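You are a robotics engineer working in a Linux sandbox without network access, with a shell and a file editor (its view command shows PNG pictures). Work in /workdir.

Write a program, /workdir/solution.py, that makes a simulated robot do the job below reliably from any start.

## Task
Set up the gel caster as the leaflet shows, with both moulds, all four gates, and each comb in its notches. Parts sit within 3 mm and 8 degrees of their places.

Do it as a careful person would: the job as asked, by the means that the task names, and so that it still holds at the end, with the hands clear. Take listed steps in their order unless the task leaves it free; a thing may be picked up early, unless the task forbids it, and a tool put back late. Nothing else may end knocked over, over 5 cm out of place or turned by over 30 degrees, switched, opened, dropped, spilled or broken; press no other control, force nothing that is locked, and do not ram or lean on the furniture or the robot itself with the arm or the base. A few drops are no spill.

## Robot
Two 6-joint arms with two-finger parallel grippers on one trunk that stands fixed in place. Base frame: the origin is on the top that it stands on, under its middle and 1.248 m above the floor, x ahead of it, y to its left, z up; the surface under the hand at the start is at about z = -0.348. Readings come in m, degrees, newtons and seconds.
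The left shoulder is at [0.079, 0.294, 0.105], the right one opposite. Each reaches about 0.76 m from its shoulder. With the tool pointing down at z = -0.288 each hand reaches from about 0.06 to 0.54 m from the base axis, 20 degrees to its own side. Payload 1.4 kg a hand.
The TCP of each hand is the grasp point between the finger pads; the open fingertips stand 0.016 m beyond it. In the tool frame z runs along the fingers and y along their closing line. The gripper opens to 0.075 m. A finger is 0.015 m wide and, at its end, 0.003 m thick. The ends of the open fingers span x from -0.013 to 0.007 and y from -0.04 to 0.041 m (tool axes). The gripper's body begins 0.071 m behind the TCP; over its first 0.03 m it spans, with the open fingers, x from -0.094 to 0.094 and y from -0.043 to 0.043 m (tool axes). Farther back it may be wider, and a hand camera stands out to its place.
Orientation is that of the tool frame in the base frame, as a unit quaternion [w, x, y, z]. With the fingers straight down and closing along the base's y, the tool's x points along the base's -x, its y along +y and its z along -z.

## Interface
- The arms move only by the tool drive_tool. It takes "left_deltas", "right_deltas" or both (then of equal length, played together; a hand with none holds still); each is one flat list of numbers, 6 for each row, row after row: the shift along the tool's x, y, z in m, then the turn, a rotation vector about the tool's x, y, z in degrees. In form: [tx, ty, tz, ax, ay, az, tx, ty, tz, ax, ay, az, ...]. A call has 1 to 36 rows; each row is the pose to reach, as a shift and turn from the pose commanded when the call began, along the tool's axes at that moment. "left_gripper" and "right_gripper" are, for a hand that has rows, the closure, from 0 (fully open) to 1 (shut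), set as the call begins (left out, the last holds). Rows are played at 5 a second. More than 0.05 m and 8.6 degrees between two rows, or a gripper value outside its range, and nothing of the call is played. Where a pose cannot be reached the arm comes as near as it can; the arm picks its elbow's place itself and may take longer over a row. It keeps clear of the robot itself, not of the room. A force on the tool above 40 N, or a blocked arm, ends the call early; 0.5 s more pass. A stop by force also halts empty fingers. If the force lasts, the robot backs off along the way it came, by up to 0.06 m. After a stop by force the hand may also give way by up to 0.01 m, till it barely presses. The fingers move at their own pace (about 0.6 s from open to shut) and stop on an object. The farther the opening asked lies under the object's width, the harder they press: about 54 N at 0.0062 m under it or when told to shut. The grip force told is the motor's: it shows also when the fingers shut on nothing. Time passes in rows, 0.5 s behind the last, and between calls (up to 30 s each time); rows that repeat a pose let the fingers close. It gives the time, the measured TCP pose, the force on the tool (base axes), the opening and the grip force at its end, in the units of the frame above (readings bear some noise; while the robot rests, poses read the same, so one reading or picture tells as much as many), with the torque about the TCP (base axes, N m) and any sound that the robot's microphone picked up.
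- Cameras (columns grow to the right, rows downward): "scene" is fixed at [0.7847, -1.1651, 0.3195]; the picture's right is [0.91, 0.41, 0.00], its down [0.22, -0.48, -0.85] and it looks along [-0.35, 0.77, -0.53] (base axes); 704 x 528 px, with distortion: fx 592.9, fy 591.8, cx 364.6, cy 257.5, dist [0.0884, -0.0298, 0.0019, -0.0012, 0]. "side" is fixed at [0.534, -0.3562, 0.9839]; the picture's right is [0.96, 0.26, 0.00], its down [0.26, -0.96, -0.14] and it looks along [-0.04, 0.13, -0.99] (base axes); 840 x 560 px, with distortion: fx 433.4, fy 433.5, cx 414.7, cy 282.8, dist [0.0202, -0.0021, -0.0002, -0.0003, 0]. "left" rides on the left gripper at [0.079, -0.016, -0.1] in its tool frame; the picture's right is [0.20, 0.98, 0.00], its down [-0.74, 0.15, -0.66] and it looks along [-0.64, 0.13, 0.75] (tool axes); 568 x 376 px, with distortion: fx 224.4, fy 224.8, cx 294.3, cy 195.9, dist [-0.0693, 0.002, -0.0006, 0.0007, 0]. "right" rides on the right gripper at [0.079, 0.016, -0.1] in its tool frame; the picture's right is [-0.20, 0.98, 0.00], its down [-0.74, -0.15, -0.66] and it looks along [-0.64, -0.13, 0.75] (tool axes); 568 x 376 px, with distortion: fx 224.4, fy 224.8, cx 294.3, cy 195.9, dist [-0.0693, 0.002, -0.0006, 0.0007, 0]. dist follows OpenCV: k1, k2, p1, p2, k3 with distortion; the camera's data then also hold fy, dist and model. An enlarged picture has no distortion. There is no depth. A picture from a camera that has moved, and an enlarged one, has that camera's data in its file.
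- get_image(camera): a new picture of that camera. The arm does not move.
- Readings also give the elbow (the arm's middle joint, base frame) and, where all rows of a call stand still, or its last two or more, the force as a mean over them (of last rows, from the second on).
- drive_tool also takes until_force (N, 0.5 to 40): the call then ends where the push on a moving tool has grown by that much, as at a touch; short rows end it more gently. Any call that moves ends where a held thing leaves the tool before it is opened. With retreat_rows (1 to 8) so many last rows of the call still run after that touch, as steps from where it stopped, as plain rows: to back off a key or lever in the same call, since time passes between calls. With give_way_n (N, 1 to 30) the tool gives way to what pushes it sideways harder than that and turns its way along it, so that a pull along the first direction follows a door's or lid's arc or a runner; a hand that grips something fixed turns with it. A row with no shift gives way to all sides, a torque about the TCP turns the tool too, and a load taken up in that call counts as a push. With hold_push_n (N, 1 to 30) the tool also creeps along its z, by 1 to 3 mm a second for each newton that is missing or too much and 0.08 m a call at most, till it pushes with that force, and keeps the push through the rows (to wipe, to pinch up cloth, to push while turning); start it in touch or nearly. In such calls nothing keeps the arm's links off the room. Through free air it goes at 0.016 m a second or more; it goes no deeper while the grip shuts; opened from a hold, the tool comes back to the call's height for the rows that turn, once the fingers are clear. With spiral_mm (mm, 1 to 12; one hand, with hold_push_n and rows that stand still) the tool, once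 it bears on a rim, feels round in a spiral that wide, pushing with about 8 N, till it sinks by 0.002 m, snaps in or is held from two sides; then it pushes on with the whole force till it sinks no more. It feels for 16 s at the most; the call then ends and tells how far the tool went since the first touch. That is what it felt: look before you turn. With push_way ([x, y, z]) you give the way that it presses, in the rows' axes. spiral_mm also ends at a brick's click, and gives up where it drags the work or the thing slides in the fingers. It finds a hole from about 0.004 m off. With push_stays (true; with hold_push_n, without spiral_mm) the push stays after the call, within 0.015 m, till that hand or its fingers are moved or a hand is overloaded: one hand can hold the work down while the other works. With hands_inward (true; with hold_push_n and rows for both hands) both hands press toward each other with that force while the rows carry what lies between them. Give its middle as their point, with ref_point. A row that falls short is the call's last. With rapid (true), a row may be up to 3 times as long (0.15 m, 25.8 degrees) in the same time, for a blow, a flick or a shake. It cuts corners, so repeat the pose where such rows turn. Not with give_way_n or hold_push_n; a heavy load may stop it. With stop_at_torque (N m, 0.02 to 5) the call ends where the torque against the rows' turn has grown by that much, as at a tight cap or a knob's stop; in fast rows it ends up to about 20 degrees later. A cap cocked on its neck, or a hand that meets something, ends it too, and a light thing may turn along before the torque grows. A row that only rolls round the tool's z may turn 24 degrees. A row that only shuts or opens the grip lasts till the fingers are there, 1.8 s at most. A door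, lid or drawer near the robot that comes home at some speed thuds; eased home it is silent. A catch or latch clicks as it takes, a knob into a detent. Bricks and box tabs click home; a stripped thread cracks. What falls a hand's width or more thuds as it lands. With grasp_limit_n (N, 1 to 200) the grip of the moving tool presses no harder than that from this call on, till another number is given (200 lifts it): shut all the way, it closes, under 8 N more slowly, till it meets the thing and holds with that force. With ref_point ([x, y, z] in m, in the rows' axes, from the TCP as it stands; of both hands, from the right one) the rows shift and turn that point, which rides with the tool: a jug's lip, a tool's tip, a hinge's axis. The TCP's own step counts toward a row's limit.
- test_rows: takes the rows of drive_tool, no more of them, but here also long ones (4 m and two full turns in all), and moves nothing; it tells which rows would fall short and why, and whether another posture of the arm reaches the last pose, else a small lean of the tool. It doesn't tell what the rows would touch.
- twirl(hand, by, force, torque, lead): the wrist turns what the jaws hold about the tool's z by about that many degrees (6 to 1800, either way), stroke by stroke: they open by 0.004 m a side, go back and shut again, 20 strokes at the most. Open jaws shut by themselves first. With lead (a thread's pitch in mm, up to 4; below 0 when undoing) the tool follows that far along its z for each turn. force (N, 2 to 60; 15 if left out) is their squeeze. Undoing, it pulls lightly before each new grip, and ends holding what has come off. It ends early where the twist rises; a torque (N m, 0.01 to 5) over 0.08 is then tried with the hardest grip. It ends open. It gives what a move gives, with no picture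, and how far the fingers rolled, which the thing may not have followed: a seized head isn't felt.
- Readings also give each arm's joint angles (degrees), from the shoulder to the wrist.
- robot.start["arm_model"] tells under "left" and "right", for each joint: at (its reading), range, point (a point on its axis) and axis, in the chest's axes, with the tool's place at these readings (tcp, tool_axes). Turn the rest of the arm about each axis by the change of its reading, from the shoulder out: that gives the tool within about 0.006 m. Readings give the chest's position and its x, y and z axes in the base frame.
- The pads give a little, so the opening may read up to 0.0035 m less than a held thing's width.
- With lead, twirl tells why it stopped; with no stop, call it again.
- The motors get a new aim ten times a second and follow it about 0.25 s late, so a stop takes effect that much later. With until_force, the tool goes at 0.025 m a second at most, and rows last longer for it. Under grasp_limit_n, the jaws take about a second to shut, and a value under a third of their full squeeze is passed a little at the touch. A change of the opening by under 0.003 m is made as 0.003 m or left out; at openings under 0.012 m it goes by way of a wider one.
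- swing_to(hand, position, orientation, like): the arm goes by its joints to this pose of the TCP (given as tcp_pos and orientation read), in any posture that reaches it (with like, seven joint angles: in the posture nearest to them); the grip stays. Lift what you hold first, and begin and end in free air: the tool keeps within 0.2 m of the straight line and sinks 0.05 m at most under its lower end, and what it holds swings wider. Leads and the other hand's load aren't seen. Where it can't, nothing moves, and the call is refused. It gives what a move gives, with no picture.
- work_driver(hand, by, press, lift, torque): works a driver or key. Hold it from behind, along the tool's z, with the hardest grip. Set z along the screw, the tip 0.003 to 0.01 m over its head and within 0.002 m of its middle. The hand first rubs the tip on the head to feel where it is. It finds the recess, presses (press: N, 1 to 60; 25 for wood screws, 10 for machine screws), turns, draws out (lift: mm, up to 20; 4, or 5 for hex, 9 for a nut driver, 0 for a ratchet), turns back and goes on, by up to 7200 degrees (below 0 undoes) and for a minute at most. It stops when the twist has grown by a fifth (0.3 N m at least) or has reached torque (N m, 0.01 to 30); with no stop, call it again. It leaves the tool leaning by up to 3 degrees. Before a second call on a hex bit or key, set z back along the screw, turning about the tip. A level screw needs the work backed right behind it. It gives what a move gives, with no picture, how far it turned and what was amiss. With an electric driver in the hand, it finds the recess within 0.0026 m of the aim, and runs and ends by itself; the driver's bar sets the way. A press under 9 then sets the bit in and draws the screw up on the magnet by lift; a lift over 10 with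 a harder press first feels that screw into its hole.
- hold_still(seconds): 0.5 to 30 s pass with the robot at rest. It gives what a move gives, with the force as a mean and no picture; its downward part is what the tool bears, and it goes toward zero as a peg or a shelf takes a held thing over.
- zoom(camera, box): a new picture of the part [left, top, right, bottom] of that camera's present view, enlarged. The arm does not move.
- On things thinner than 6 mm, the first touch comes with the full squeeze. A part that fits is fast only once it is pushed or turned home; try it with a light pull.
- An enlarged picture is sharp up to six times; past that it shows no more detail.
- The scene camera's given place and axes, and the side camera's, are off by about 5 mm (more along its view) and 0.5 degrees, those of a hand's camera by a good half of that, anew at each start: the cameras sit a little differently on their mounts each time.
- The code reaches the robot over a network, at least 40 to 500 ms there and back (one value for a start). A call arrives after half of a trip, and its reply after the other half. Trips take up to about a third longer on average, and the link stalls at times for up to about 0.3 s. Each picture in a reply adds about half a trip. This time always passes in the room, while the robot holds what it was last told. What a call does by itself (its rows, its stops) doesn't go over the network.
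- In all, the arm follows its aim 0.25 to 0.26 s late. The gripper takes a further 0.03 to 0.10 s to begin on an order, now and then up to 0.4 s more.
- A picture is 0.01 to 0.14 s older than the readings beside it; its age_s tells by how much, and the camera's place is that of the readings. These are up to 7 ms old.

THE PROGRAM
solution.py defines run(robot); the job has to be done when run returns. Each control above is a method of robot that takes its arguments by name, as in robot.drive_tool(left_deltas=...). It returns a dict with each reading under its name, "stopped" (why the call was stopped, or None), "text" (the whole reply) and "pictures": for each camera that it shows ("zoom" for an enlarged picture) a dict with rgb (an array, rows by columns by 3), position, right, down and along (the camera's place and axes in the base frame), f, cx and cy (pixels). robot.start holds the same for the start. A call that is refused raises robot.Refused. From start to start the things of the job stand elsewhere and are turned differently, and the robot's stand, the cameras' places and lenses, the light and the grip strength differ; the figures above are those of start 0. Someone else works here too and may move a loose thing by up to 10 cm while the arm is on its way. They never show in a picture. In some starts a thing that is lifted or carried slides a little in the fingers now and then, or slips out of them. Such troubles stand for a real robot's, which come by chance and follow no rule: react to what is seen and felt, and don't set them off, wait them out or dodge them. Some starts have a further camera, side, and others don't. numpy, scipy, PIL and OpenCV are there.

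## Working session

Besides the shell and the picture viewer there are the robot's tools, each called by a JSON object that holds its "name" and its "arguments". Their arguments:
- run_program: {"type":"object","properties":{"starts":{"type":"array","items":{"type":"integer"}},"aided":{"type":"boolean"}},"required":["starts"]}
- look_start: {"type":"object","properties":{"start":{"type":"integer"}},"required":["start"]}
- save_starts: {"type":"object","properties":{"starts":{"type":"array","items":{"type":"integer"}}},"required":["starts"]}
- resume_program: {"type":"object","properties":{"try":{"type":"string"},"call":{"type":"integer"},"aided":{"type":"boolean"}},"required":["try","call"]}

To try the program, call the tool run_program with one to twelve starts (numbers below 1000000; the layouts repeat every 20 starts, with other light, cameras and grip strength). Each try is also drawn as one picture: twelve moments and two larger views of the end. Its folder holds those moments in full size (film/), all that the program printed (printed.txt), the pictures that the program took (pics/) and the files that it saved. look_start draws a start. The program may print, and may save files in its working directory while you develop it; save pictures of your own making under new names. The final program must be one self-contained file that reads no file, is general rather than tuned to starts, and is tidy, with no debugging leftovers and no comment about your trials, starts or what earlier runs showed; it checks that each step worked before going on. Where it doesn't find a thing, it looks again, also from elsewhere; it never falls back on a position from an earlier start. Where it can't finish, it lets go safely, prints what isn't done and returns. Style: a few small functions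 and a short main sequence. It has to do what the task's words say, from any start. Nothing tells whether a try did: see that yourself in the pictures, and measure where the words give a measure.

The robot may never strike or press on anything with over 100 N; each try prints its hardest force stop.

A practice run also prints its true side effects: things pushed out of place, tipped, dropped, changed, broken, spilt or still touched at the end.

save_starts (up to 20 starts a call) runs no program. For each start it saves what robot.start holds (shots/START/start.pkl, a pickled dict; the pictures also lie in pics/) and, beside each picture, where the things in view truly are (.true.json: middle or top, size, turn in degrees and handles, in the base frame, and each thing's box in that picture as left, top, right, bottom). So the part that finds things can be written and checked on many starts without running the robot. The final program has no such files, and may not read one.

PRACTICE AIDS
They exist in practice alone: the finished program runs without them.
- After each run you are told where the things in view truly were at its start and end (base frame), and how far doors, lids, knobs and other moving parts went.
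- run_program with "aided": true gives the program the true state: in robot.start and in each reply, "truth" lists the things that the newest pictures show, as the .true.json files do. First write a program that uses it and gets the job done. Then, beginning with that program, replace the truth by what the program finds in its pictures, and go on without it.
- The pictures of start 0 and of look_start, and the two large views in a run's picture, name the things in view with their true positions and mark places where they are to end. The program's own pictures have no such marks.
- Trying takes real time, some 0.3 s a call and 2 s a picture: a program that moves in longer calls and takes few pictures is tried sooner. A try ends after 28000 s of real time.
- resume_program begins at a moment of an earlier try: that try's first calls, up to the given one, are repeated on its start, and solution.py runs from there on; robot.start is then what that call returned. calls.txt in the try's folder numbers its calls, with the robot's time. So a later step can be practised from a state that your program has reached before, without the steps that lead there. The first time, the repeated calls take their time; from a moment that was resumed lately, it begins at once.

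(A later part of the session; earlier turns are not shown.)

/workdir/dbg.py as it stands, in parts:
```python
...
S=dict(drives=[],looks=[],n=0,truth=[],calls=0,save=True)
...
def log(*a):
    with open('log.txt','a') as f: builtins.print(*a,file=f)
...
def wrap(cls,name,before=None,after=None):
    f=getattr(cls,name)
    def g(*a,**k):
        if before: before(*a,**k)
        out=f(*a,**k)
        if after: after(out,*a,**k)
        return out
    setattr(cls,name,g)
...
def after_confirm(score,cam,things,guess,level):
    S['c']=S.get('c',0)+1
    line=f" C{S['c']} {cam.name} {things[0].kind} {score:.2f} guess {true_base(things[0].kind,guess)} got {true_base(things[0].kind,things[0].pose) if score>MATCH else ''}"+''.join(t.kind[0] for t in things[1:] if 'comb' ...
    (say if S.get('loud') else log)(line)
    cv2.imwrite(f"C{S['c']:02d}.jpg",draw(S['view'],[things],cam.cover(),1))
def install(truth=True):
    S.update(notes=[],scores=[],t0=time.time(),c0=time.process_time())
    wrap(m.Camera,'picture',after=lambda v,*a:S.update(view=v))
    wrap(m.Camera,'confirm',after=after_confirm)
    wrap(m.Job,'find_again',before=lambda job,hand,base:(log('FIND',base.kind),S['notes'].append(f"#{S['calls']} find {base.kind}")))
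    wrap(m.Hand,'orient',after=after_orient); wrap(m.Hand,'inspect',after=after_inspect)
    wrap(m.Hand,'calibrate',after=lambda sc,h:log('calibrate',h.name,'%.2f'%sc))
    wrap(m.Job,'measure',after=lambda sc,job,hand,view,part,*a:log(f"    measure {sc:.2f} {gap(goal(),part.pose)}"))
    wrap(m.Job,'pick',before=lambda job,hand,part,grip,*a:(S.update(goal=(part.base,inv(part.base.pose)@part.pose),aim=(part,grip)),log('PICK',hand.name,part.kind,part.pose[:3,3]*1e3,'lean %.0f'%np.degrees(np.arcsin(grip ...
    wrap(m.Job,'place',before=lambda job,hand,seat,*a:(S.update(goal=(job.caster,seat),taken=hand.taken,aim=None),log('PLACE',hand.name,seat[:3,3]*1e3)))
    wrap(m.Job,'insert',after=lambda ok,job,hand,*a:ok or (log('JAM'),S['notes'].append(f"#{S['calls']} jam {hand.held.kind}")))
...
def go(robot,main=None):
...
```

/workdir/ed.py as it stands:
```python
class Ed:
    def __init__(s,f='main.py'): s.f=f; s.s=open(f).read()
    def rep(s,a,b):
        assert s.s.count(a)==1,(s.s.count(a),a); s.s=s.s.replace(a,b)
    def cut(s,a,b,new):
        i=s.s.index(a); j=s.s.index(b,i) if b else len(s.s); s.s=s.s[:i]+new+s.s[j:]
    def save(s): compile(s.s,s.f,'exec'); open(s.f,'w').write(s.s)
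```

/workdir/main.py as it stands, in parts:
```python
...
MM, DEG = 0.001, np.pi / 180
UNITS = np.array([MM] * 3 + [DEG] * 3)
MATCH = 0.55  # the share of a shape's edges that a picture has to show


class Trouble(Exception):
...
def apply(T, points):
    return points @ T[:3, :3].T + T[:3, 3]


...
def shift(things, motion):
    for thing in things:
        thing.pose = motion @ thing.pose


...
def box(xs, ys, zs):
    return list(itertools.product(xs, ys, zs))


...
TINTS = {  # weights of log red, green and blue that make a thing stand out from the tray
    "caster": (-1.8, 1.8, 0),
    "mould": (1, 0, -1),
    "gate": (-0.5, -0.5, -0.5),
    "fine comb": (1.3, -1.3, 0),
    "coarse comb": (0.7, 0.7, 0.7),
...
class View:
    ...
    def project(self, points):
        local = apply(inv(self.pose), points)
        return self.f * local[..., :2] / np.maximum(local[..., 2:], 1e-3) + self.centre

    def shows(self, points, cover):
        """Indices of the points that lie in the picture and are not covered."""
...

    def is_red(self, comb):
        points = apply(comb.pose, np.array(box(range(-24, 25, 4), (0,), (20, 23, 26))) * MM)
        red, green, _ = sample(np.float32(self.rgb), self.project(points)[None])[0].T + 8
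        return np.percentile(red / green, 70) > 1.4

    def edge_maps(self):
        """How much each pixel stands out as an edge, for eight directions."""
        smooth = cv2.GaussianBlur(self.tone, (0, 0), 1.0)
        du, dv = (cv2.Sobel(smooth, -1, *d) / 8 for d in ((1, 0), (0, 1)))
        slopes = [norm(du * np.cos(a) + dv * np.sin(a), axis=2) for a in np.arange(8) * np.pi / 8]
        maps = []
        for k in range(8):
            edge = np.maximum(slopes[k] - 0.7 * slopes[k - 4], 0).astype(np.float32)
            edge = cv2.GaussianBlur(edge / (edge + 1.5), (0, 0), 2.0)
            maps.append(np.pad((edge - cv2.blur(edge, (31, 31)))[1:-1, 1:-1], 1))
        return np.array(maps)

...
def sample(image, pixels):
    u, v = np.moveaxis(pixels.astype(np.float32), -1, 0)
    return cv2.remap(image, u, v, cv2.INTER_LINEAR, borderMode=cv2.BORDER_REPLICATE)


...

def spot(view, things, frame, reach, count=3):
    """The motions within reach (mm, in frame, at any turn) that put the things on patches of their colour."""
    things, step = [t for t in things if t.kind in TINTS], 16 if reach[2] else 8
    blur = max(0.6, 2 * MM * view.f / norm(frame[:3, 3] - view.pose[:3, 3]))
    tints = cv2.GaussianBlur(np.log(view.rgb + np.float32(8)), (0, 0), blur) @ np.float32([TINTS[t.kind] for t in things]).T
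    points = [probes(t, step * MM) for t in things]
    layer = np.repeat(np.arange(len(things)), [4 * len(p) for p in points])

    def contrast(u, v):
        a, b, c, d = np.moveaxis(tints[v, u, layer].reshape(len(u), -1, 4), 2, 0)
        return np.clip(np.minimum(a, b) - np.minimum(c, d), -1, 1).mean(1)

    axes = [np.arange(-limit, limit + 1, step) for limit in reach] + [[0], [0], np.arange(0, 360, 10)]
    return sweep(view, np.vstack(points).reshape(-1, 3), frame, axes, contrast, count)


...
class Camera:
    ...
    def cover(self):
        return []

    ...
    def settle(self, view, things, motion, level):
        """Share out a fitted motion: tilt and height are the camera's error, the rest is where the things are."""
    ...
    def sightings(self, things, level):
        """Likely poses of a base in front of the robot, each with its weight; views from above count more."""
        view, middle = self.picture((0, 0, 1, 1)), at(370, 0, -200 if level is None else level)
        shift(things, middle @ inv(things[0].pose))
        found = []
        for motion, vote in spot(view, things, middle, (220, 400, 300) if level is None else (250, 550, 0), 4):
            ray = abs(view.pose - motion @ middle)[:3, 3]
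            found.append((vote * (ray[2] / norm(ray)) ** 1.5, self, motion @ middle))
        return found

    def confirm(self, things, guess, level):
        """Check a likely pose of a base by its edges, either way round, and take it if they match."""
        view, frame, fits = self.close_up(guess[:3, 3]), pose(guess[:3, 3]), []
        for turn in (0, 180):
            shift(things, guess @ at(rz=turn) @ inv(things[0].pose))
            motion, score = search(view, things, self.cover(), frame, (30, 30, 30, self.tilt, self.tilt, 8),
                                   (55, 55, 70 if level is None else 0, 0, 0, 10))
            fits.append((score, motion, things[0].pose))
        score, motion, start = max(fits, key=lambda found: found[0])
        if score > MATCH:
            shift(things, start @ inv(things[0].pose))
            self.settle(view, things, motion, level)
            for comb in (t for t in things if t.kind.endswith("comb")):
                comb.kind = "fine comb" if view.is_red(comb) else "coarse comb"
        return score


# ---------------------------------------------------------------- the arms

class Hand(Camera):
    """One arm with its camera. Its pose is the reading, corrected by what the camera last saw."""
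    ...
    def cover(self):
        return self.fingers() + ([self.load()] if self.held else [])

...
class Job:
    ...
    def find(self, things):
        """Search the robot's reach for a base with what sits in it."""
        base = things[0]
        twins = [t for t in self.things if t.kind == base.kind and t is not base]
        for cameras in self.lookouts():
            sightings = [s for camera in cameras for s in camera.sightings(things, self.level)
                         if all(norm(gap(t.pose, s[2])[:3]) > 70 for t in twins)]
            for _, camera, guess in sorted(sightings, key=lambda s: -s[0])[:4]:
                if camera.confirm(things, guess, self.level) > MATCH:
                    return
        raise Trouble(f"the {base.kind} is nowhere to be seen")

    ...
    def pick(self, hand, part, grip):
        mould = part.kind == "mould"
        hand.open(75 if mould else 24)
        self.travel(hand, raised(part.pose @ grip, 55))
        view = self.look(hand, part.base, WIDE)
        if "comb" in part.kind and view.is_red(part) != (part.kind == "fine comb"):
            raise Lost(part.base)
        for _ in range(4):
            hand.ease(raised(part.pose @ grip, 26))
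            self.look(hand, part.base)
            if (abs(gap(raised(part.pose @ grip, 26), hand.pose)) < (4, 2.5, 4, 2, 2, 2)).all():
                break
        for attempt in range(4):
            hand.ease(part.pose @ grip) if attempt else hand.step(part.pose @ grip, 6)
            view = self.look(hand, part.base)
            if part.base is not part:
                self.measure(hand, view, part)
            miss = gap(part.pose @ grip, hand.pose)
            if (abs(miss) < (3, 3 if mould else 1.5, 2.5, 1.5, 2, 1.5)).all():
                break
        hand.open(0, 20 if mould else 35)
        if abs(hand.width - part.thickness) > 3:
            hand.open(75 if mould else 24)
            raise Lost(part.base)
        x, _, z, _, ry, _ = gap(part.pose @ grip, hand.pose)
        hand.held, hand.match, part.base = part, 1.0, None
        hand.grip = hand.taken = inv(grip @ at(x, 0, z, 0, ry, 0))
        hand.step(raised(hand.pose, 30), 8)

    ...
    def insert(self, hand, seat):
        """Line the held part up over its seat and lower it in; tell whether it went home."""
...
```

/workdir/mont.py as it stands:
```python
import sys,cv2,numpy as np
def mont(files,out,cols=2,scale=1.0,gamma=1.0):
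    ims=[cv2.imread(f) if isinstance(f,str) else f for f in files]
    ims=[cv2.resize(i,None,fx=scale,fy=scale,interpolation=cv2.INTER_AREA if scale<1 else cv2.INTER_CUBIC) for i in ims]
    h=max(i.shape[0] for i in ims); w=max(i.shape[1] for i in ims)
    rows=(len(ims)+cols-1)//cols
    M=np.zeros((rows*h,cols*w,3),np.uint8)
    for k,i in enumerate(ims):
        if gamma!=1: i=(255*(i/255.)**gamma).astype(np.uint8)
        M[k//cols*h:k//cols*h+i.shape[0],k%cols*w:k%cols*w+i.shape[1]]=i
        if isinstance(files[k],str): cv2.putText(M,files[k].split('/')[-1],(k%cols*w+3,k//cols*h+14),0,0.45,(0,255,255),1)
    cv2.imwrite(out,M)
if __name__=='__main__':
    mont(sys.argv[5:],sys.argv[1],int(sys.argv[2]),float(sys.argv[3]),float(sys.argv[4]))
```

{"name": "run_program", "arguments": {"starts": [9,44,39,28,32,46], "aided": true}}

```text
start 9: the program ran to its end; ended at 57 s after 31 calls; force stops 0; side effects: none; picture: runs/016_start9/film.png
truly, at the start (base frame, m): gel mould middle [0.297, 0.205, 0.019], turned -90.0 degrees; casting gate middle [0.241, 0.33, 0.032], turned -90.0 degrees; coarse comb middle [0.241, -0.31, 0.033], turned -90.0 degrees; casting gate middle [0.285, 0.33, 0.032], turned -90.0 degrees; fine comb middle [0.285, -0.31, 0.033], turned -90.0 degrees; gel mould middle [0.297, -0.185, 0.019], turned -90.0 degrees; casting gate middle [0.329, 0.33, 0.032], turned -90.0 degrees; fine comb middle [0.373, -0.31, 0.033], turned -90.0 degrees; casting gate middle [0.373, 0.33, 0.032], turned -90.0 degrees; coarse comb middle [0.329, -0.31, 0.033], turned -90.0 degrees; comb holder middle [0.307, -0.31, 0.02], turned -90.0 degrees; gate holder middle [0.307, 0.33, 0.014], turned -90.0 degrees; foil cap middle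 [0.615, 0.275, 0.166], turned 95.0 degrees; gel caster middle [0.288, 0.01, 0.023], turned -90.0 degrees; gel kit tray middle [0.307, 0.01, 0.006], turned -90.0 degrees; conical flask middle [0.615, 0.275, 0.088], turned 95.0 degrees
truly, at the end (base frame, m): gel mould middle [0.297, 0.205, 0.019], turned -90.0 degrees; casting gate middle [0.241, 0.33, 0.032], turned -90.0 degrees; coarse comb middle [0.241, -0.31, 0.033], turned -90.0 degrees; casting gate middle [0.285, 0.33, 0.032], turned -90.0 degrees; fine comb middle [0.285, -0.31, 0.033], turned -90.0 degrees; gel mould middle [0.297, -0.185, 0.019], turned -90.0 degrees; casting gate middle [0.329, 0.33, 0.032], turned -90.0 degrees; fine comb middle [0.373, -0.31, 0.033], turned -90.0 degrees; casting gate middle [0.373, 0.33, 0.032], turned -90.0 degrees; coarse comb middle [0.329, -0.31, 0.033], turned -90.0 degrees; gel caster middle [0.288, 0.01, 0.023], turned -90.0 degrees; gel kit tray middle [0.307, 0.01, 0.006], turned -90.0 degrees; comb holder middle [0.307, -0.31, 0.02], turned -90.0 degrees; gate holder middle [0.307, 0.33, 0.014], turned -90.0 degrees; sealing film box middle [0.675, -0.18, 0.063], turned 84.0 degrees; foil cap middle [0.615, 0.275, 0.166], turned 95.0 degrees
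 C1 right caster 0.35 guess [ 346  237 -392  -90] got 
 C2 right caster 0.30 guess [ 378  157 -248  180] got 
 C3 right caster 0.36 guess [ 410  221 -360   90] got 
 C4 left caster 0.29 guess [ 330   61 -504   90] got 
 C5 left caster 0.76 guess [10 -3 -8  0] got [-1  1  1  2]
 C6 right gate rack 0.67 guess [624 -11   1 -10] got [635  -2   1  -3]
 C7 right comb rack 0.78 guess [-8 -3  1  0] got [ 0 -3  1 -3]cfcc
 C8 left mould 0.79 guess [ 3 -9  1  0] got [-2 -7  1  2]
 C9 right mould 0.78 guess [-3 -9  1  0] got [ 0  3  1 -3]
notes []

start 44: the program ran to its end; ended at 29 s after 27 calls; force stops 0; side effects: none; picture: runs/016_start44/film.png
truly, at the start (base frame, m): gel mould middle [0.297, 0.105, 0.019], turned -90.0 degrees; casting gate middle [0.241, 0.23, 0.032], turned -90.0 degrees; coarse comb middle [0.241, -0.41, 0.033], turned -90.0 degrees; casting gate middle [0.285, 0.23, 0.032], turned -90.0 degrees; fine comb middle [0.285, -0.41, 0.033], turned -90.0 degrees; gel mould middle [0.297, -0.285, 0.019], turned -90.0 degrees; casting gate middle [0.329, 0.23, 0.032], turned -90.0 degrees; fine comb middle [0.373, -0.41, 0.033], turned -90.0 degrees; casting gate middle [0.373, 0.23, 0.032], turned -90.0 degrees; coarse comb middle [0.329, -0.41, 0.033], turned -90.0 degrees; gate holder middle [0.307, 0.23, 0.014], turned -90.0 degrees; comb holder middle [0.307, -0.41, 0.02], turned -90.0 degrees; gel caster middle [0.288, -0.09, 0.023], turned -90.0 degrees; gel kit tray middle [0.307, -0.09, 0.006], turned -90.0 degrees; leaflet middle [0.26, 0.607, 0.133], turned -68.0 degrees; foil cap middle [0.615, 0.175, 0.166], turned 95.0 degrees
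truly, at the end (base frame, m): gel mould middle [0.297, 0.105, 0.019], turned -90.0 degrees; casting gate middle [0.241, 0.23, 0.032], turned -90.0 degrees; coarse comb middle [0.241, -0.41, 0.033], turned -90.0 degrees; casting gate middle [0.285, 0.23, 0.032], turned -90.0 degrees; fine comb middle [0.285, -0.41, 0.033], turned -90.0 degrees; gel mould middle [0.297, -0.285, 0.019], turned -90.0 degrees; casting gate middle [0.329, 0.23, 0.032], turned -90.0 degrees; fine comb middle [0.373, -0.41, 0.033], turned -90.0 degrees; casting gate middle [0.373, 0.23, 0.032], turned -90.0 degrees; coarse comb middle [0.329, -0.41, 0.033], turned -90.0 degrees; gate holder middle [0.307, 0.23, 0.014], turned -90.0 degrees; comb holder middle [0.307, -0.41, 0.02], turned -90.0 degrees; gel caster middle [0.288, -0.09, 0.023], turned -90.0 degrees; gel kit tray middle [0.307, -0.09, 0.006], turned -90.0 degrees; leaflet middle [0.26, 0.607, 0.133], turned -68.0 degrees; foil cap middle [0.615, 0.175, 0.166], turned 95.0 degrees
 C1 right caster 0.47 guess [-106  -99 -280 -150] got 
 C2 right caster 0.46 guess [-138 -115 -328   30] got 
 C3 right caster 0.36 guess [ 22  -3 -72 -80] got 
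 C4 right caster 0.76 guess [  6 -35   8 180] got [ 1 -1  0  1]
 C5 left gate rack 0.80 guess [-4 -3  0  0] got [-2 -1  0 -1]
 C6 right comb rack 0.80 guess [ -4 -43   0   0] got [1 1 0 1]fcfc
 C7 right mould 0.38 guess [-23 -25   0 -90] got 
 C8 right mould 0.77 guess [ 1 -1  0  0] got [1 0 0 0]
 C9 left mould 0.79 guess [-9 -9  0  0] got [-2 -4  0 -1]
notes []

start 39: the program ran to its end; ended at 61 s after 31 calls; force stops 0; side effects: none; picture: runs/016_start39/film.png
truly, at the start (base frame, m): gel mould middle [0.297, 0.205, 0.019], turned -90.0 degrees; casting gate middle [0.241, 0.33, 0.032], turned -90.0 degrees; coarse comb middle [0.241, -0.31, 0.033], turned -90.0 degrees; casting gate middle [0.285, 0.33, 0.032], turned -90.0 degrees; fine comb middle [0.285, -0.31, 0.033], turned -90.0 degrees; gel mould middle [0.297, -0.185, 0.019], turned -90.0 degrees; casting gate middle [0.329, 0.33, 0.032], turned -90.0 degrees; fine comb middle [0.373, -0.31, 0.033], turned -90.0 degrees; casting gate middle [0.373, 0.33, 0.032], turned -90.0 degrees; coarse comb middle [0.329, -0.31, 0.033], turned -90.0 degrees; comb holder middle [0.307, -0.31, 0.02], turned -90.0 degrees; gate holder middle [0.307, 0.33, 0.014], turned -90.0 degrees; foil cap middle [0.615, 0.275, 0.166], turned 95.0 degrees; gel caster middle [0.288, 0.01, 0.023], turned -90.0 degrees; gel kit tray middle [0.307, 0.01, 0.006], turned -90.0 degrees; conical flask middle [0.615, 0.275, 0.088], turned 95.0 degrees
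truly, at the end (base frame, m): gel mould middle [0.297, 0.205, 0.019], turned -90.0 degrees; casting gate middle [0.241, 0.33, 0.032], turned -90.0 degrees; coarse comb middle [0.241, -0.31, 0.033], turned -90.0 degrees; casting gate middle [0.285, 0.33, 0.032], turned -90.0 degrees; fine comb middle [0.285, -0.31, 0.033], turned -90.0 degrees; gel mould middle [0.297, -0.185, 0.019], turned -90.0 degrees; casting gate middle [0.329, 0.33, 0.032], turned -90.0 degrees; fine comb middle [0.373, -0.31, 0.033], turned -90.0 degrees; casting gate middle [0.373, 0.33, 0.032], turned -90.0 degrees; coarse comb middle [0.329, -0.31, 0.033], turned -90.0 degrees; gel caster middle [0.288, 0.01, 0.023], turned -90.0 degrees; gel kit tray middle [0.307, 0.01, 0.006], turned -90.0 degrees; comb holder middle [0.307, -0.31, 0.02], turned -90.0 degrees; gate holder middle [0.307, 0.33, 0.014], turned -90.0 degrees; sealing film box middle [0.675, -0.18, 0.063], turned 84.0 degrees; rear unit fourth drawer middle [0.09, -0.35, -0.216], slid to 0.0 (shut 0.0, open 0.3)
truly, parts that move: rear unit fourth drawer slides from 0 (shut) to 300 (open) mm: 0 at the start, 0 to 0 on the way, 0 at the end
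 C1 right caster 0.38 guess [ 346  237 -360  -90] got 
 C2 left caster 0.39 guess [ 138 -147 -264 -120] got 
 C3 left caster 0.39 guess [ 170  -99 -280   50] got 
 C4 right caster 0.34 guess [ 362  189 -248    0] got 
 C5 left caster 0.75 guess [ -6  13 -24   0] got [-5  3  0  0]
 C6 left gate rack 0.78 guess [ 8 -3  0  0] got [-6  2  0  0]
 C7 right comb rack 0.78 guess [-8  5  0  0] got [-3  3  0  2]fcfc
 C8 right mould 0.78 guess [-3 -9  0  0] got [-3 -1  0  1]
 C9 left mould 0.72 guess [-5 -1  0  0] got [-5  3  0  0]
notes []

start 28: the program ran to its end; ended at 26 s after 23 calls; force stops 0; side effects: none; picture: runs/016_start28/film.png
truly, at the start (base frame, m): gel mould middle [0.403, -0.205, -0.329], turned 90.0 degrees; casting gate middle [0.459, -0.33, -0.316], turned 90.0 degrees; coarse comb middle [0.459, 0.31, -0.315], turned 90.0 degrees; casting gate middle [0.415, -0.33, -0.316], turned 90.0 degrees; fine comb middle [0.415, 0.31, -0.315], turned 90.0 degrees; gel mould middle [0.403, 0.185, -0.329], turned 90.0 degrees; casting gate middle [0.371, -0.33, -0.316], turned 90.0 degrees; fine comb middle [0.327, 0.31, -0.315], turned 90.0 degrees; casting gate middle [0.327, -0.33, -0.316], turned 90.0 degrees; coarse comb middle [0.371, 0.31, -0.315], turned 90.0 degrees; foil cap middle [0.085, -0.275, -0.182], turned -85.0 degrees; film box flap middle [0.006, 0.182, -0.211], turned to 16.0 degrees (shut 0.0, open 120.0)
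truly, at the end (base frame, m): gel mould middle [0.403, -0.205, -0.329], turned 90.0 degrees; casting gate middle [0.459, -0.33, -0.316], turned 90.0 degrees; coarse comb middle [0.459, 0.31, -0.315], turned 90.0 degrees; casting gate middle [0.415, -0.33, -0.316], turned 90.0 degrees; fine comb middle [0.415, 0.31, -0.315], turned 90.0 degrees; gel mould middle [0.403, 0.185, -0.329], turned 90.0 degrees; casting gate middle [0.371, -0.33, -0.316], turned 90.0 degrees; fine comb middle [0.327, 0.31, -0.315], turned 90.0 degrees; casting gate middle [0.327, -0.33, -0.316], turned 90.0 degrees; coarse comb middle [0.371, 0.31, -0.315], turned 90.0 degrees; foil cap middle [0.085, -0.275, -0.182], turned -85.0 degrees; film box flap middle [0.006, 0.182, -0.211], turned to 16.0 degrees (shut 0.0, open 120.0)
truly, parts that move: film box flap turns from 0 (shut) to 120 (open) degrees: 16 at the start, 16 to 16 on the way, 16 at the end
 C1 left caster 0.76 guess [ 10  13 -28   0] got [ 9 -2  2  2]
 C2 right gate rack 0.78 guess [ 4 -7  2  0] got [ 6 -4  2  2]
 C3 left comb rack 0.78 guess [4 9 2 0] got [12 10  2  2]fcfc
 C4 right mould 0.79 guess [7 3 2 0] got [-3  4  2  2]
 C5 left mould 0.75 guess [ 9 11  2  0] got [9 6 2 2]
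notes []

start 32: the program ran to its end; ended at 30 s after 23 calls; force stops 0; side effects: none; picture: runs/016_start32/film.png
truly, at the start (base frame, m): gel mould middle [0.353, -0.155, -0.329], turned 90.0 degrees; casting gate middle [0.409, -0.28, -0.316], turned 90.0 degrees; coarse comb middle [0.409, 0.36, -0.315], turned 90.0 degrees; casting gate middle [0.365, -0.28, -0.316], turned 90.0 degrees; fine comb middle [0.365, 0.36, -0.315], turned 90.0 degrees; gel mould middle [0.353, 0.235, -0.329], turned 90.0 degrees; casting gate middle [0.321, -0.28, -0.316], turned 90.0 degrees; fine comb middle [0.277, 0.36, -0.315], turned 90.0 degrees; casting gate middle [0.277, -0.28, -0.316], turned 90.0 degrees; coarse comb middle [0.321, 0.36, -0.315], turned 90.0 degrees; foil cap middle [0.035, -0.225, -0.182], turned -85.0 degrees
truly, at the end (base frame, m): gel mould middle [0.353, -0.155, -0.329], turned 90.0 degrees; casting gate middle [0.409, -0.28, -0.316], turned 90.0 degrees; coarse comb middle [0.409, 0.36, -0.315], turned 90.0 degrees; casting gate middle [0.365, -0.28, -0.316], turned 90.0 degrees; fine comb middle [0.365, 0.36, -0.315], turned 90.0 degrees; gel mould middle [0.353, 0.235, -0.329], turned 90.0 degrees; casting gate middle [0.321, -0.28, -0.316], turned 90.0 degrees; fine comb middle [0.277, 0.36, -0.315], turned 90.0 degrees; casting gate middle [0.277, -0.28, -0.316], turned 90.0 degrees; coarse comb middle [0.321, 0.36, -0.315], turned 90.0 degrees; foil cap middle [0.035, -0.225, -0.182], turned -85.0 degrees
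 C1 left caster 0.75 guess [-24  -5 -12   0] got [-6  4  1  0]
 C2 right gate rack 0.75 guess [ 10  15   1 -10] got [-6 16  1 -5]
 C3 left comb rack 0.79 guess [ -6 -41   1   0] got [-3  4  1  0]cfcf
 C4 left mould 0.74 guess [-1  9  1  0] got [-6  8  1  0]
 C5 left mould 0.76 guess [-11   9   1   0] got [-3  3  1  0]
notes []

start 46: the program ran to its end; ended at 24 s after 23 calls; force stops 0; side effects: none; picture: runs/016_start46/film.png
truly, at the start (base frame, m): gel mould middle [0.353, -0.255, -0.329], turned 90.0 degrees; casting gate middle [0.409, -0.38, -0.316], turned 90.0 degrees; coarse comb middle [0.409, 0.26, -0.315], turned 90.0 degrees; casting gate middle [0.365, -0.38, -0.316], turned 90.0 degrees; fine comb middle [0.365, 0.26, -0.315], turned 90.0 degrees; gel mould middle [0.353, 0.135, -0.329], turned 90.0 degrees; casting gate middle [0.321, -0.38, -0.316], turned 90.0 degrees; fine comb middle [0.277, 0.26, -0.315], turned 90.0 degrees; casting gate middle [0.277, -0.38, -0.316], turned 90.0 degrees; coarse comb middle [0.321, 0.26, -0.315], turned 90.0 degrees; foil cap middle [0.035, -0.325, -0.182], turned -85.0 degrees
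truly, at the end (base frame, m): gel mould middle [0.353, -0.255, -0.329], turned 90.0 degrees; casting gate middle [0.409, -0.38, -0.316], turned 90.0 degrees; coarse comb middle [0.409, 0.26, -0.315], turned 90.0 degrees; casting gate middle [0.365, -0.38, -0.316], turned 90.0 degrees; fine comb middle [0.365, 0.26, -0.315], turned 90.0 degrees; gel mould middle [0.353, 0.135, -0.329], turned 90.0 degrees; casting gate middle [0.321, -0.38, -0.316], turned 90.0 degrees; fine comb middle [0.277, 0.26, -0.315], turned 90.0 degrees; casting gate middle [0.277, -0.38, -0.316], turned 90.0 degrees; coarse comb middle [0.321, 0.26, -0.315], turned 90.0 degrees; foil cap middle [0.035, -0.325, -0.182], turned -85.0 degrees
 C1 left caster 0.70 guess [ 12  -5 -44   0] got [ 10 -10   2   5]
 C2 right gate rack 0.76 guess [-18   7   2   0] got [-6 -3  2  1]
 C3 left comb rack 0.77 guess [ 6 15  2  0] got [13 14  2  4]fcfc
 C4 right mould 0.78 guess [-7  1  2  0] got [-8  3  2  1]
 C5 left mould 0.71 guess [11  9  2  0] got [6 4 2 5]
notes []
```

```bash
cd /workdir && python3 mont.py v/a.png 3 1 1 runs/016_start9/C0[5-7].jpg && python3 mont.py v/b.png 3 0.8 1 runs/016_start{9,44,39,28,32,46}/leaf.png
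```

```text
(no output)
```

View /workdir/v/a.png

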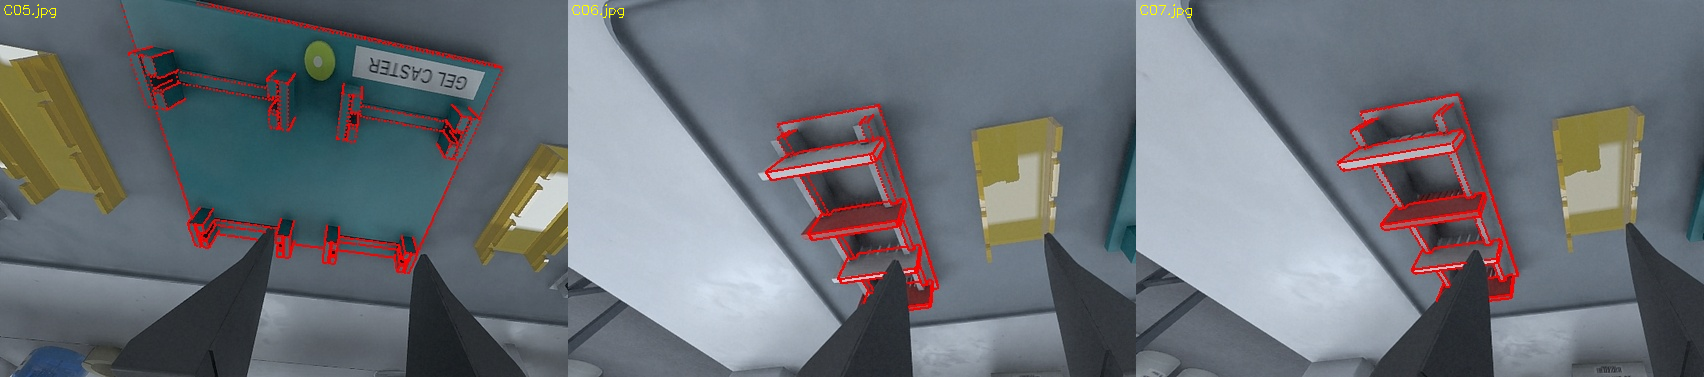

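View /workdir/v/b.png

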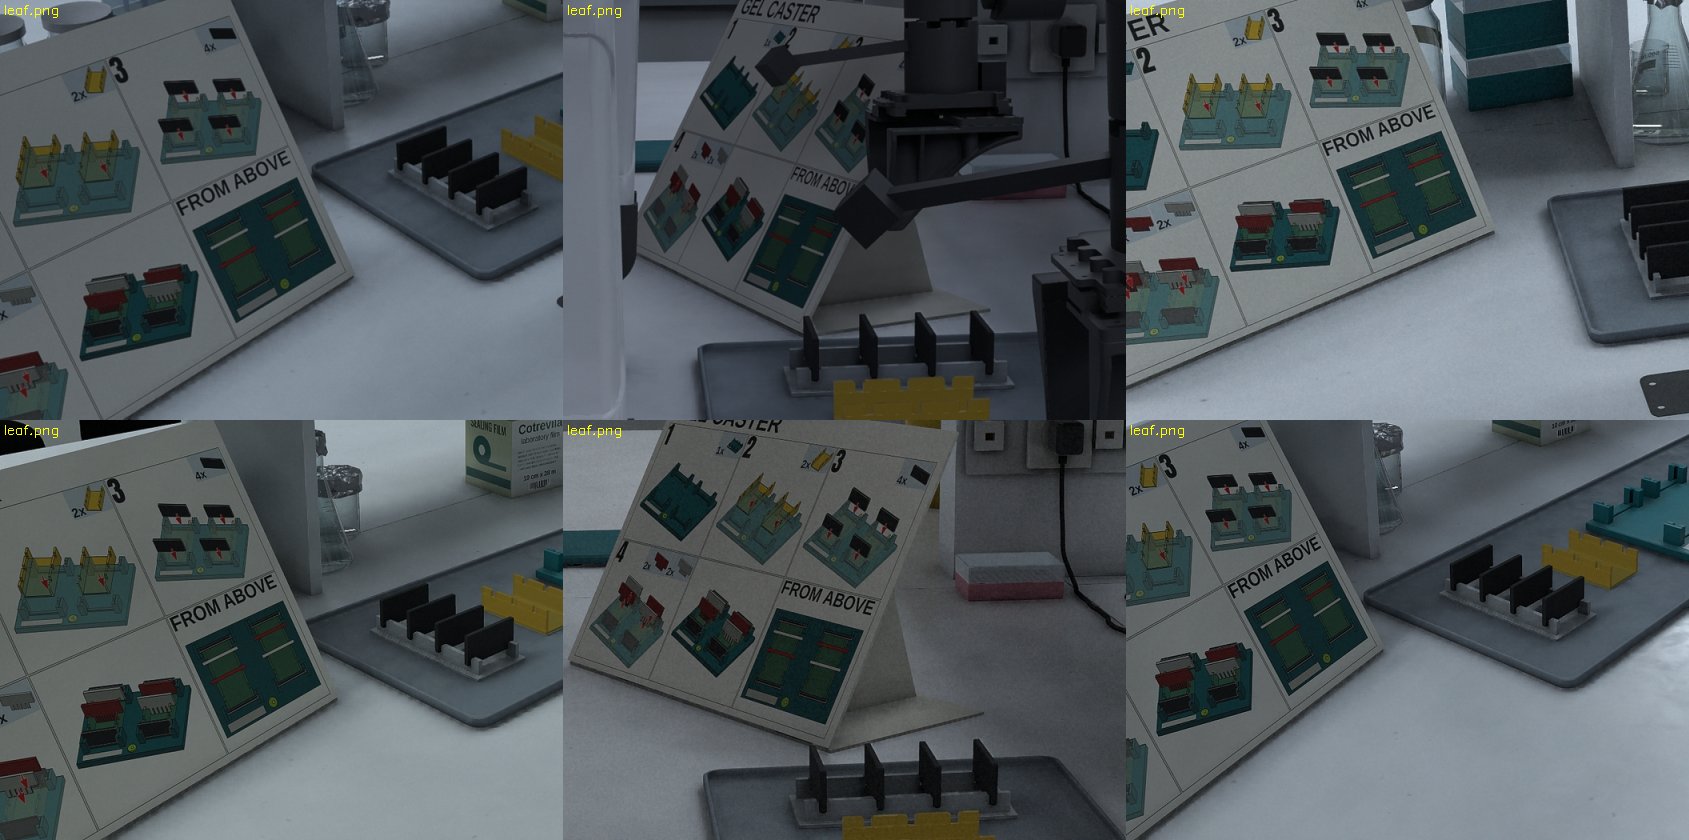

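```bash
cd /workdir && python3 - <<'EOF'
from ed import Ed
e=Ed()
e.cut('    def is_red(','    def edge_maps(','''    def redness(self, comb, cover):
        """How red a comb's bar looks: about 1 for a white one, 2 for a red one."""
        points = apply(comb.pose, np.array(box(range(-32, 33, 4), (0,), (20, 23, 26))) * MM)
        pixels = self.project(points[self.shows(points, cover)])
        if len(pixels) < 5:
            return RED
        red, green, _ = sample(np.float32(self.rgb), pixels[None])[0].T + 8
        return np.percentile(red / green, 70)

''')
e.rep('''MATCH = 0.55  # the share of a shape's edges that a picture has to show
''','''MATCH = 0.55  # the share of a shape's edges that a picture has to show
RED = 1.35  # red over green, above which a comb is a fine one
''')
e.cut('def spot(','    blur = max','''def spot(view, things, frame, reach, turns, count):
    """The motions within reach (mm, in frame) that put the things on patches of their colour, with their vote."""
    things, step = [t for t in things if t.kind in TINTS], 16 if reach[2] else 8
''')
e.rep("[[0], [0], np.arange(0, 360, 10)]","[[0], [0], turns]")
e.rep('''        found = []
        for motion, vote in spot(view, things, middle, (220, 400, 300) if level is None else (250, 550, 0), 4):''','''        found, reach = [], (220, 400, 300) if level is None else (250, 550, 0)
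        for motion, vote in spot(view, things, middle, reach, range(0, 360, 10), 5):''')
e.cut('''        if score > MATCH:
            shift(things, start''','''

# ---------------------------------------------------------------- the arms''','''        shift(things, motion @ start @ inv(things[0].pose))
        combs = sorted((t for t in things if t.kind.endswith("comb")), key=lambda t: view.redness(t, self.cover()))
        for comb, kind in zip(combs, sorted(t.kind for t in combs)):
            comb.kind = kind
        if score < MATCH or spot(view, things, frame, (0, 0, 0), [0], 1)[0][1] < 0.35:
            return False
        shift(things, inv(motion))
        self.settle(view, things, motion, level)
        return True
''')
e.rep("if camera.confirm(things, guess, self.level) > MATCH:","if camera.confirm(things, guess, self.level):")
e.rep("twins = [t for t in self.things if t.kind == base.kind and t is not base]","others = [t for t in self.things if t is not base and (t.base is t or t.kind == base.kind)]")
e.rep("> 70 for t in twins)]","> 50 for t in others)]")
e.rep('''view.is_red(part) != (part.kind == "fine comb")''','''(view.redness(part, hand.cover()) > RED) != (part.kind == "fine comb")''')
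e.save()
e=Ed('dbg.py')
e.rep("""{things[0].kind} {score:.2f} guess""","""{things[0].kind} {score} sc {max(S['sc'][-2:]):.2f} vote {S['vote']:.2f} guess""")
e.rep("if score>MATCH else ''}\"","if score else ''}\"")
e.rep("    wrap(m.Camera,'confirm'","    S['sc']=[]; wrap(m,'search',after=lambda o,*a:S['sc'].append(o[1])); wrap(m,'spot',after=lambda o,*a:S.update(vote=o[0][1])); wrap(m.View,'redness',after=lambda r,v,c,*a:log('    redness %.2f'%r,c.kind))\n    wrap(m.Camera,'confirm'")
e.save()
EOF
cat > solution.py <<'EOF'
import sys; sys.path.insert(0,'/workdir')
import dbg
def run(robot): dbg.go(robot)
EOF
python3 -c "import dbg"
```

```text
(no output)
```

{"name": "run_program", "arguments": {"starts": [21,23,29,26], "aided": true}}

```text
start 21: the program ran to its end; ended at 450 s after 336 calls; force stops 0; side effects: none; picture: runs/017_start21/film.png
truly, at the start (base frame, m): gel mould middle [0.353, -0.155, -0.329], turned 90.0 degrees; casting gate middle [0.409, -0.28, -0.316], turned 90.0 degrees; coarse comb middle [0.409, 0.36, -0.315], turned 90.0 degrees; casting gate middle [0.365, -0.28, -0.316], turned 90.0 degrees; fine comb middle [0.365, 0.36, -0.315], turned 90.0 degrees; gel mould middle [0.353, 0.235, -0.329], turned 90.0 degrees; casting gate middle [0.321, -0.28, -0.316], turned 90.0 degrees; fine comb middle [0.277, 0.36, -0.315], turned 90.0 degrees; casting gate middle [0.277, -0.28, -0.316], turned 90.0 degrees; coarse comb middle [0.321, 0.36, -0.315], turned 90.0 degrees; foil cap middle [0.035, -0.225, -0.182], turned -85.0 degrees
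truly, at the end (base frame, m): gel mould middle [0.353, -0.016, -0.315], turned 90.0 degrees; casting gate middle [0.407, -0.016, -0.31], turned 90.0 degrees; coarse comb middle [0.353, 0.096, -0.302], turned 90.0 degrees; casting gate middle [0.299, -0.016, -0.31], turned 90.0 degrees; fine comb middle [0.321, 0.097, -0.302], turned 90.0 degrees; gel mould middle [0.353, 0.096, -0.315], turned 90.0 degrees; casting gate middle [0.3, 0.097, -0.31], turned 90.0 degrees; fine comb middle [0.353, -0.015, -0.302], turned 90.0 degrees; casting gate middle [0.406, 0.095, -0.31], turned 90.0 degrees; coarse comb middle [0.321, -0.015, -0.302], turned 90.0 degrees; foil cap middle [0.035, -0.225, -0.182], turned -85.0 degrees; remote control middle [-0.02, -0.515, 0.01], turned -98.0 degrees; comb holder middle [0.342, 0.36, -0.328], turned 90.0 degrees; gate holder middle [0.342, -0.28, -0.334], turned 90.0 degrees
truly, parts that move: film box flap turns from 0 (shut) to 120 (open) degrees: 16 at the start, 16 to 16 on the way, 16 at the end
notes []
looks 117 min score 0.65 median 0.74 real 675 cpu 81

start 23: the program ran to its end; ended at 151 s after 111 calls; force stops 0; side effects: cast gate4 is still touched; picture: runs/017_start23/film.png
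truly, at the start (base frame, m): gel mould middle [0.353, -0.155, -0.329], turned 90.0 degrees; casting gate middle [0.409, -0.28, -0.316], turned 90.0 degrees; coarse comb middle [0.409, 0.36, -0.315], turned 90.0 degrees; casting gate middle [0.365, -0.28, -0.316], turned 90.0 degrees; fine comb middle [0.365, 0.36, -0.315], turned 90.0 degrees; gel mould middle [0.353, 0.235, -0.329], turned 90.0 degrees; casting gate middle [0.321, -0.28, -0.316], turned 90.0 degrees; fine comb middle [0.277, 0.36, -0.315], turned 90.0 degrees; casting gate middle [0.277, -0.28, -0.316], turned 90.0 degrees; coarse comb middle [0.321, 0.36, -0.315], turned 90.0 degrees; foil cap middle [0.035, -0.225, -0.182], turned -85.0 degrees
truly, at the end (base frame, m): gel mould middle [0.353, -0.016, -0.315], turned 90.0 degrees; casting gate middle [0.41, -0.28, -0.316], turned 90.0 degrees; coarse comb middle [0.409, 0.36, -0.315], turned 90.0 degrees; casting gate middle [0.366, -0.28, -0.316], turned 90.0 degrees; fine comb middle [0.365, 0.36, -0.315], turned 90.0 degrees; gel mould middle [0.353, 0.096, -0.315], turned 90.0 degrees; casting gate middle [0.322, -0.28, -0.316], turned 90.0 degrees; fine comb middle [0.277, 0.36, -0.315], turned 90.0 degrees; casting gate middle [0.406, 0.077, -0.263], turned 91.0 degrees; coarse comb middle [0.321, 0.36, -0.315], turned 90.0 degrees; gel caster middle [0.362, 0.04, -0.325], turned 90.0 degrees; gel kit tray middle [0.343, 0.04, -0.342], turned 90.0 degrees; comb holder middle [0.343, 0.36, -0.328], turned 90.0 degrees; gate holder middle [0.344, -0.28, -0.334], turned 90.0 degrees
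truly, parts that move: rear unit fourth drawer slides from 0 (shut) to 300 (open) mm: 0 at the start, 0 to 0 on the way, 0 at the end; film box flap turns from 0 (shut) to 120 (open) degrees: 16 at the start, 16 to 16 on the way, 16 at the end
TROUBLE Trouble the right hand cannot reach at call 110
notes []
looks 29 min score 0.69 median 0.75 real 253 cpu 39

start 29: the program ran to its end; ended at 543 s after 360 calls; force stops 0; side effects: none; picture: runs/017_start29/film.png
truly, at the start (base frame, m): gel mould middle [0.297, 0.205, 0.019], turned -90.0 degrees; casting gate middle [0.241, 0.33, 0.032], turned -90.0 degrees; coarse comb middle [0.241, -0.31, 0.033], turned -90.0 degrees; casting gate middle [0.285, 0.33, 0.032], turned -90.0 degrees; fine comb middle [0.285, -0.31, 0.033], turned -90.0 degrees; gel mould middle [0.297, -0.185, 0.019], turned -90.0 degrees; casting gate middle [0.329, 0.33, 0.032], turned -90.0 degrees; fine comb middle [0.373, -0.31, 0.033], turned -90.0 degrees; casting gate middle [0.373, 0.33, 0.032], turned -90.0 degrees; coarse comb middle [0.329, -0.31, 0.033], turned -90.0 degrees; comb holder middle [0.307, -0.31, 0.02], turned -90.0 degrees; gate holder middle [0.307, 0.33, 0.014], turned -90.0 degrees; foil cap middle [0.615, 0.275, 0.166], turned 95.0 degrees; gel caster middle [0.288, 0.01, 0.023], turned -90.0 degrees; gel kit tray middle [0.307, 0.01, 0.006], turned -90.0 degrees; conical flask middle [0.615, 0.275, 0.088], turned 95.0 degrees
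truly, at the end (base frame, m): gel mould middle [0.297, 0.067, 0.033], turned -90.0 degrees; casting gate middle [0.35, 0.067, 0.038], turned -90.0 degrees; coarse comb middle [0.297, -0.047, 0.046], turned -90.0 degrees; casting gate middle [0.243, 0.067, 0.038], turned -90.0 degrees; fine comb middle [0.329, -0.047, 0.046], turned -90.0 degrees; gel mould middle [0.297, -0.046, 0.033], turned -90.0 degrees; casting gate middle [0.244, -0.045, 0.038], turned -90.0 degrees; fine comb middle [0.297, 0.066, 0.046], turned -90.0 degrees; casting gate middle [0.351, -0.045, 0.038], turned -90.0 degrees; coarse comb middle [0.33, 0.067, 0.046], turned -91.0 degrees; comb holder middle [0.314, -0.31, 0.02], turned -91.0 degrees; gate holder middle [0.312, 0.33, 0.014], turned -89.0 degrees; foil cap middle [0.615, 0.275, 0.166], turned 95.0 degrees; conical flask middle [0.615, 0.275, 0.088], turned 95.0 degrees; gel caster middle [0.288, 0.01, 0.023], turned -90.0 degrees; gel kit tray middle [0.307, 0.01, 0.006], turned -90.0 degrees
truly, parts that move: film box flap turns from 0 (shut) to 120 (open) degrees: 16 at the start, 16 to 16 on the way, 16 at the end; rear unit fourth drawer slides from 0 (shut) to 300 (open) mm: 0 at the start, 0 to 0 on the way, 0 at the end
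notes []
looks 127 min score 0.71 median 0.76 real 817 cpu 111

start 26: the program ran to its end; ended at 551 s after 333 calls; force stops 0; side effects: none; picture: runs/017_start26/film.png
truly, at the start (base frame, m): gel mould middle [0.353, -0.255, -0.329], turned 90.0 degrees; casting gate middle [0.409, -0.38, -0.316], turned 90.0 degrees; coarse comb middle [0.409, 0.26, -0.315], turned 90.0 degrees; casting gate middle [0.365, -0.38, -0.316], turned 90.0 degrees; fine comb middle [0.365, 0.26, -0.315], turned 90.0 degrees; gel mould middle [0.353, 0.135, -0.329], turned 90.0 degrees; casting gate middle [0.321, -0.38, -0.316], turned 90.0 degrees; fine comb middle [0.277, 0.26, -0.315], turned 90.0 degrees; casting gate middle [0.277, -0.38, -0.316], turned 90.0 degrees; coarse comb middle [0.321, 0.26, -0.315], turned 90.0 degrees; foil cap middle [0.035, -0.325, -0.182], turned -85.0 degrees
truly, at the end (base frame, m): gel mould middle [0.353, -0.116, -0.315], turned 90.0 degrees; casting gate middle [0.406, -0.117, -0.31], turned 89.0 degrees; coarse comb middle [0.353, -0.004, -0.302], turned 90.0 degrees; casting gate middle [0.407, -0.005, -0.31], turned 90.0 degrees; fine comb middle [0.322, -0.004, -0.302], turned 90.0 degrees; gel mould middle [0.354, -0.004, -0.315], turned 90.0 degrees; casting gate middle [0.299, -0.116, -0.31], turned 90.0 degrees; fine comb middle [0.353, -0.116, -0.302], turned 90.0 degrees; casting gate middle [0.3, -0.004, -0.31], turned 90.0 degrees; coarse comb middle [0.321, -0.116, -0.302], turned 90.0 degrees; foil cap middle [0.035, -0.325, -0.182], turned -85.0 degrees; remote control middle [-0.02, -0.615, 0.01], turned -98.0 degrees; comb holder middle [0.343, 0.26, -0.328], turned 90.0 degrees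; gate holder middle [0.342, -0.38, -0.334], turned 89.0 degrees
truly, parts that move: film box flap turns from 0 (shut) to 120 (open) degrees: 16 at the start, 16 to 16 on the way, 16 at the end; rear unit fourth drawer slides from 0 (shut) to 300 (open) mm: 0 at the start, 0 to 0 on the way, 0 at the end
notes []
looks 116 min score 0.55 median 0.76 real 777 cpu 79
```

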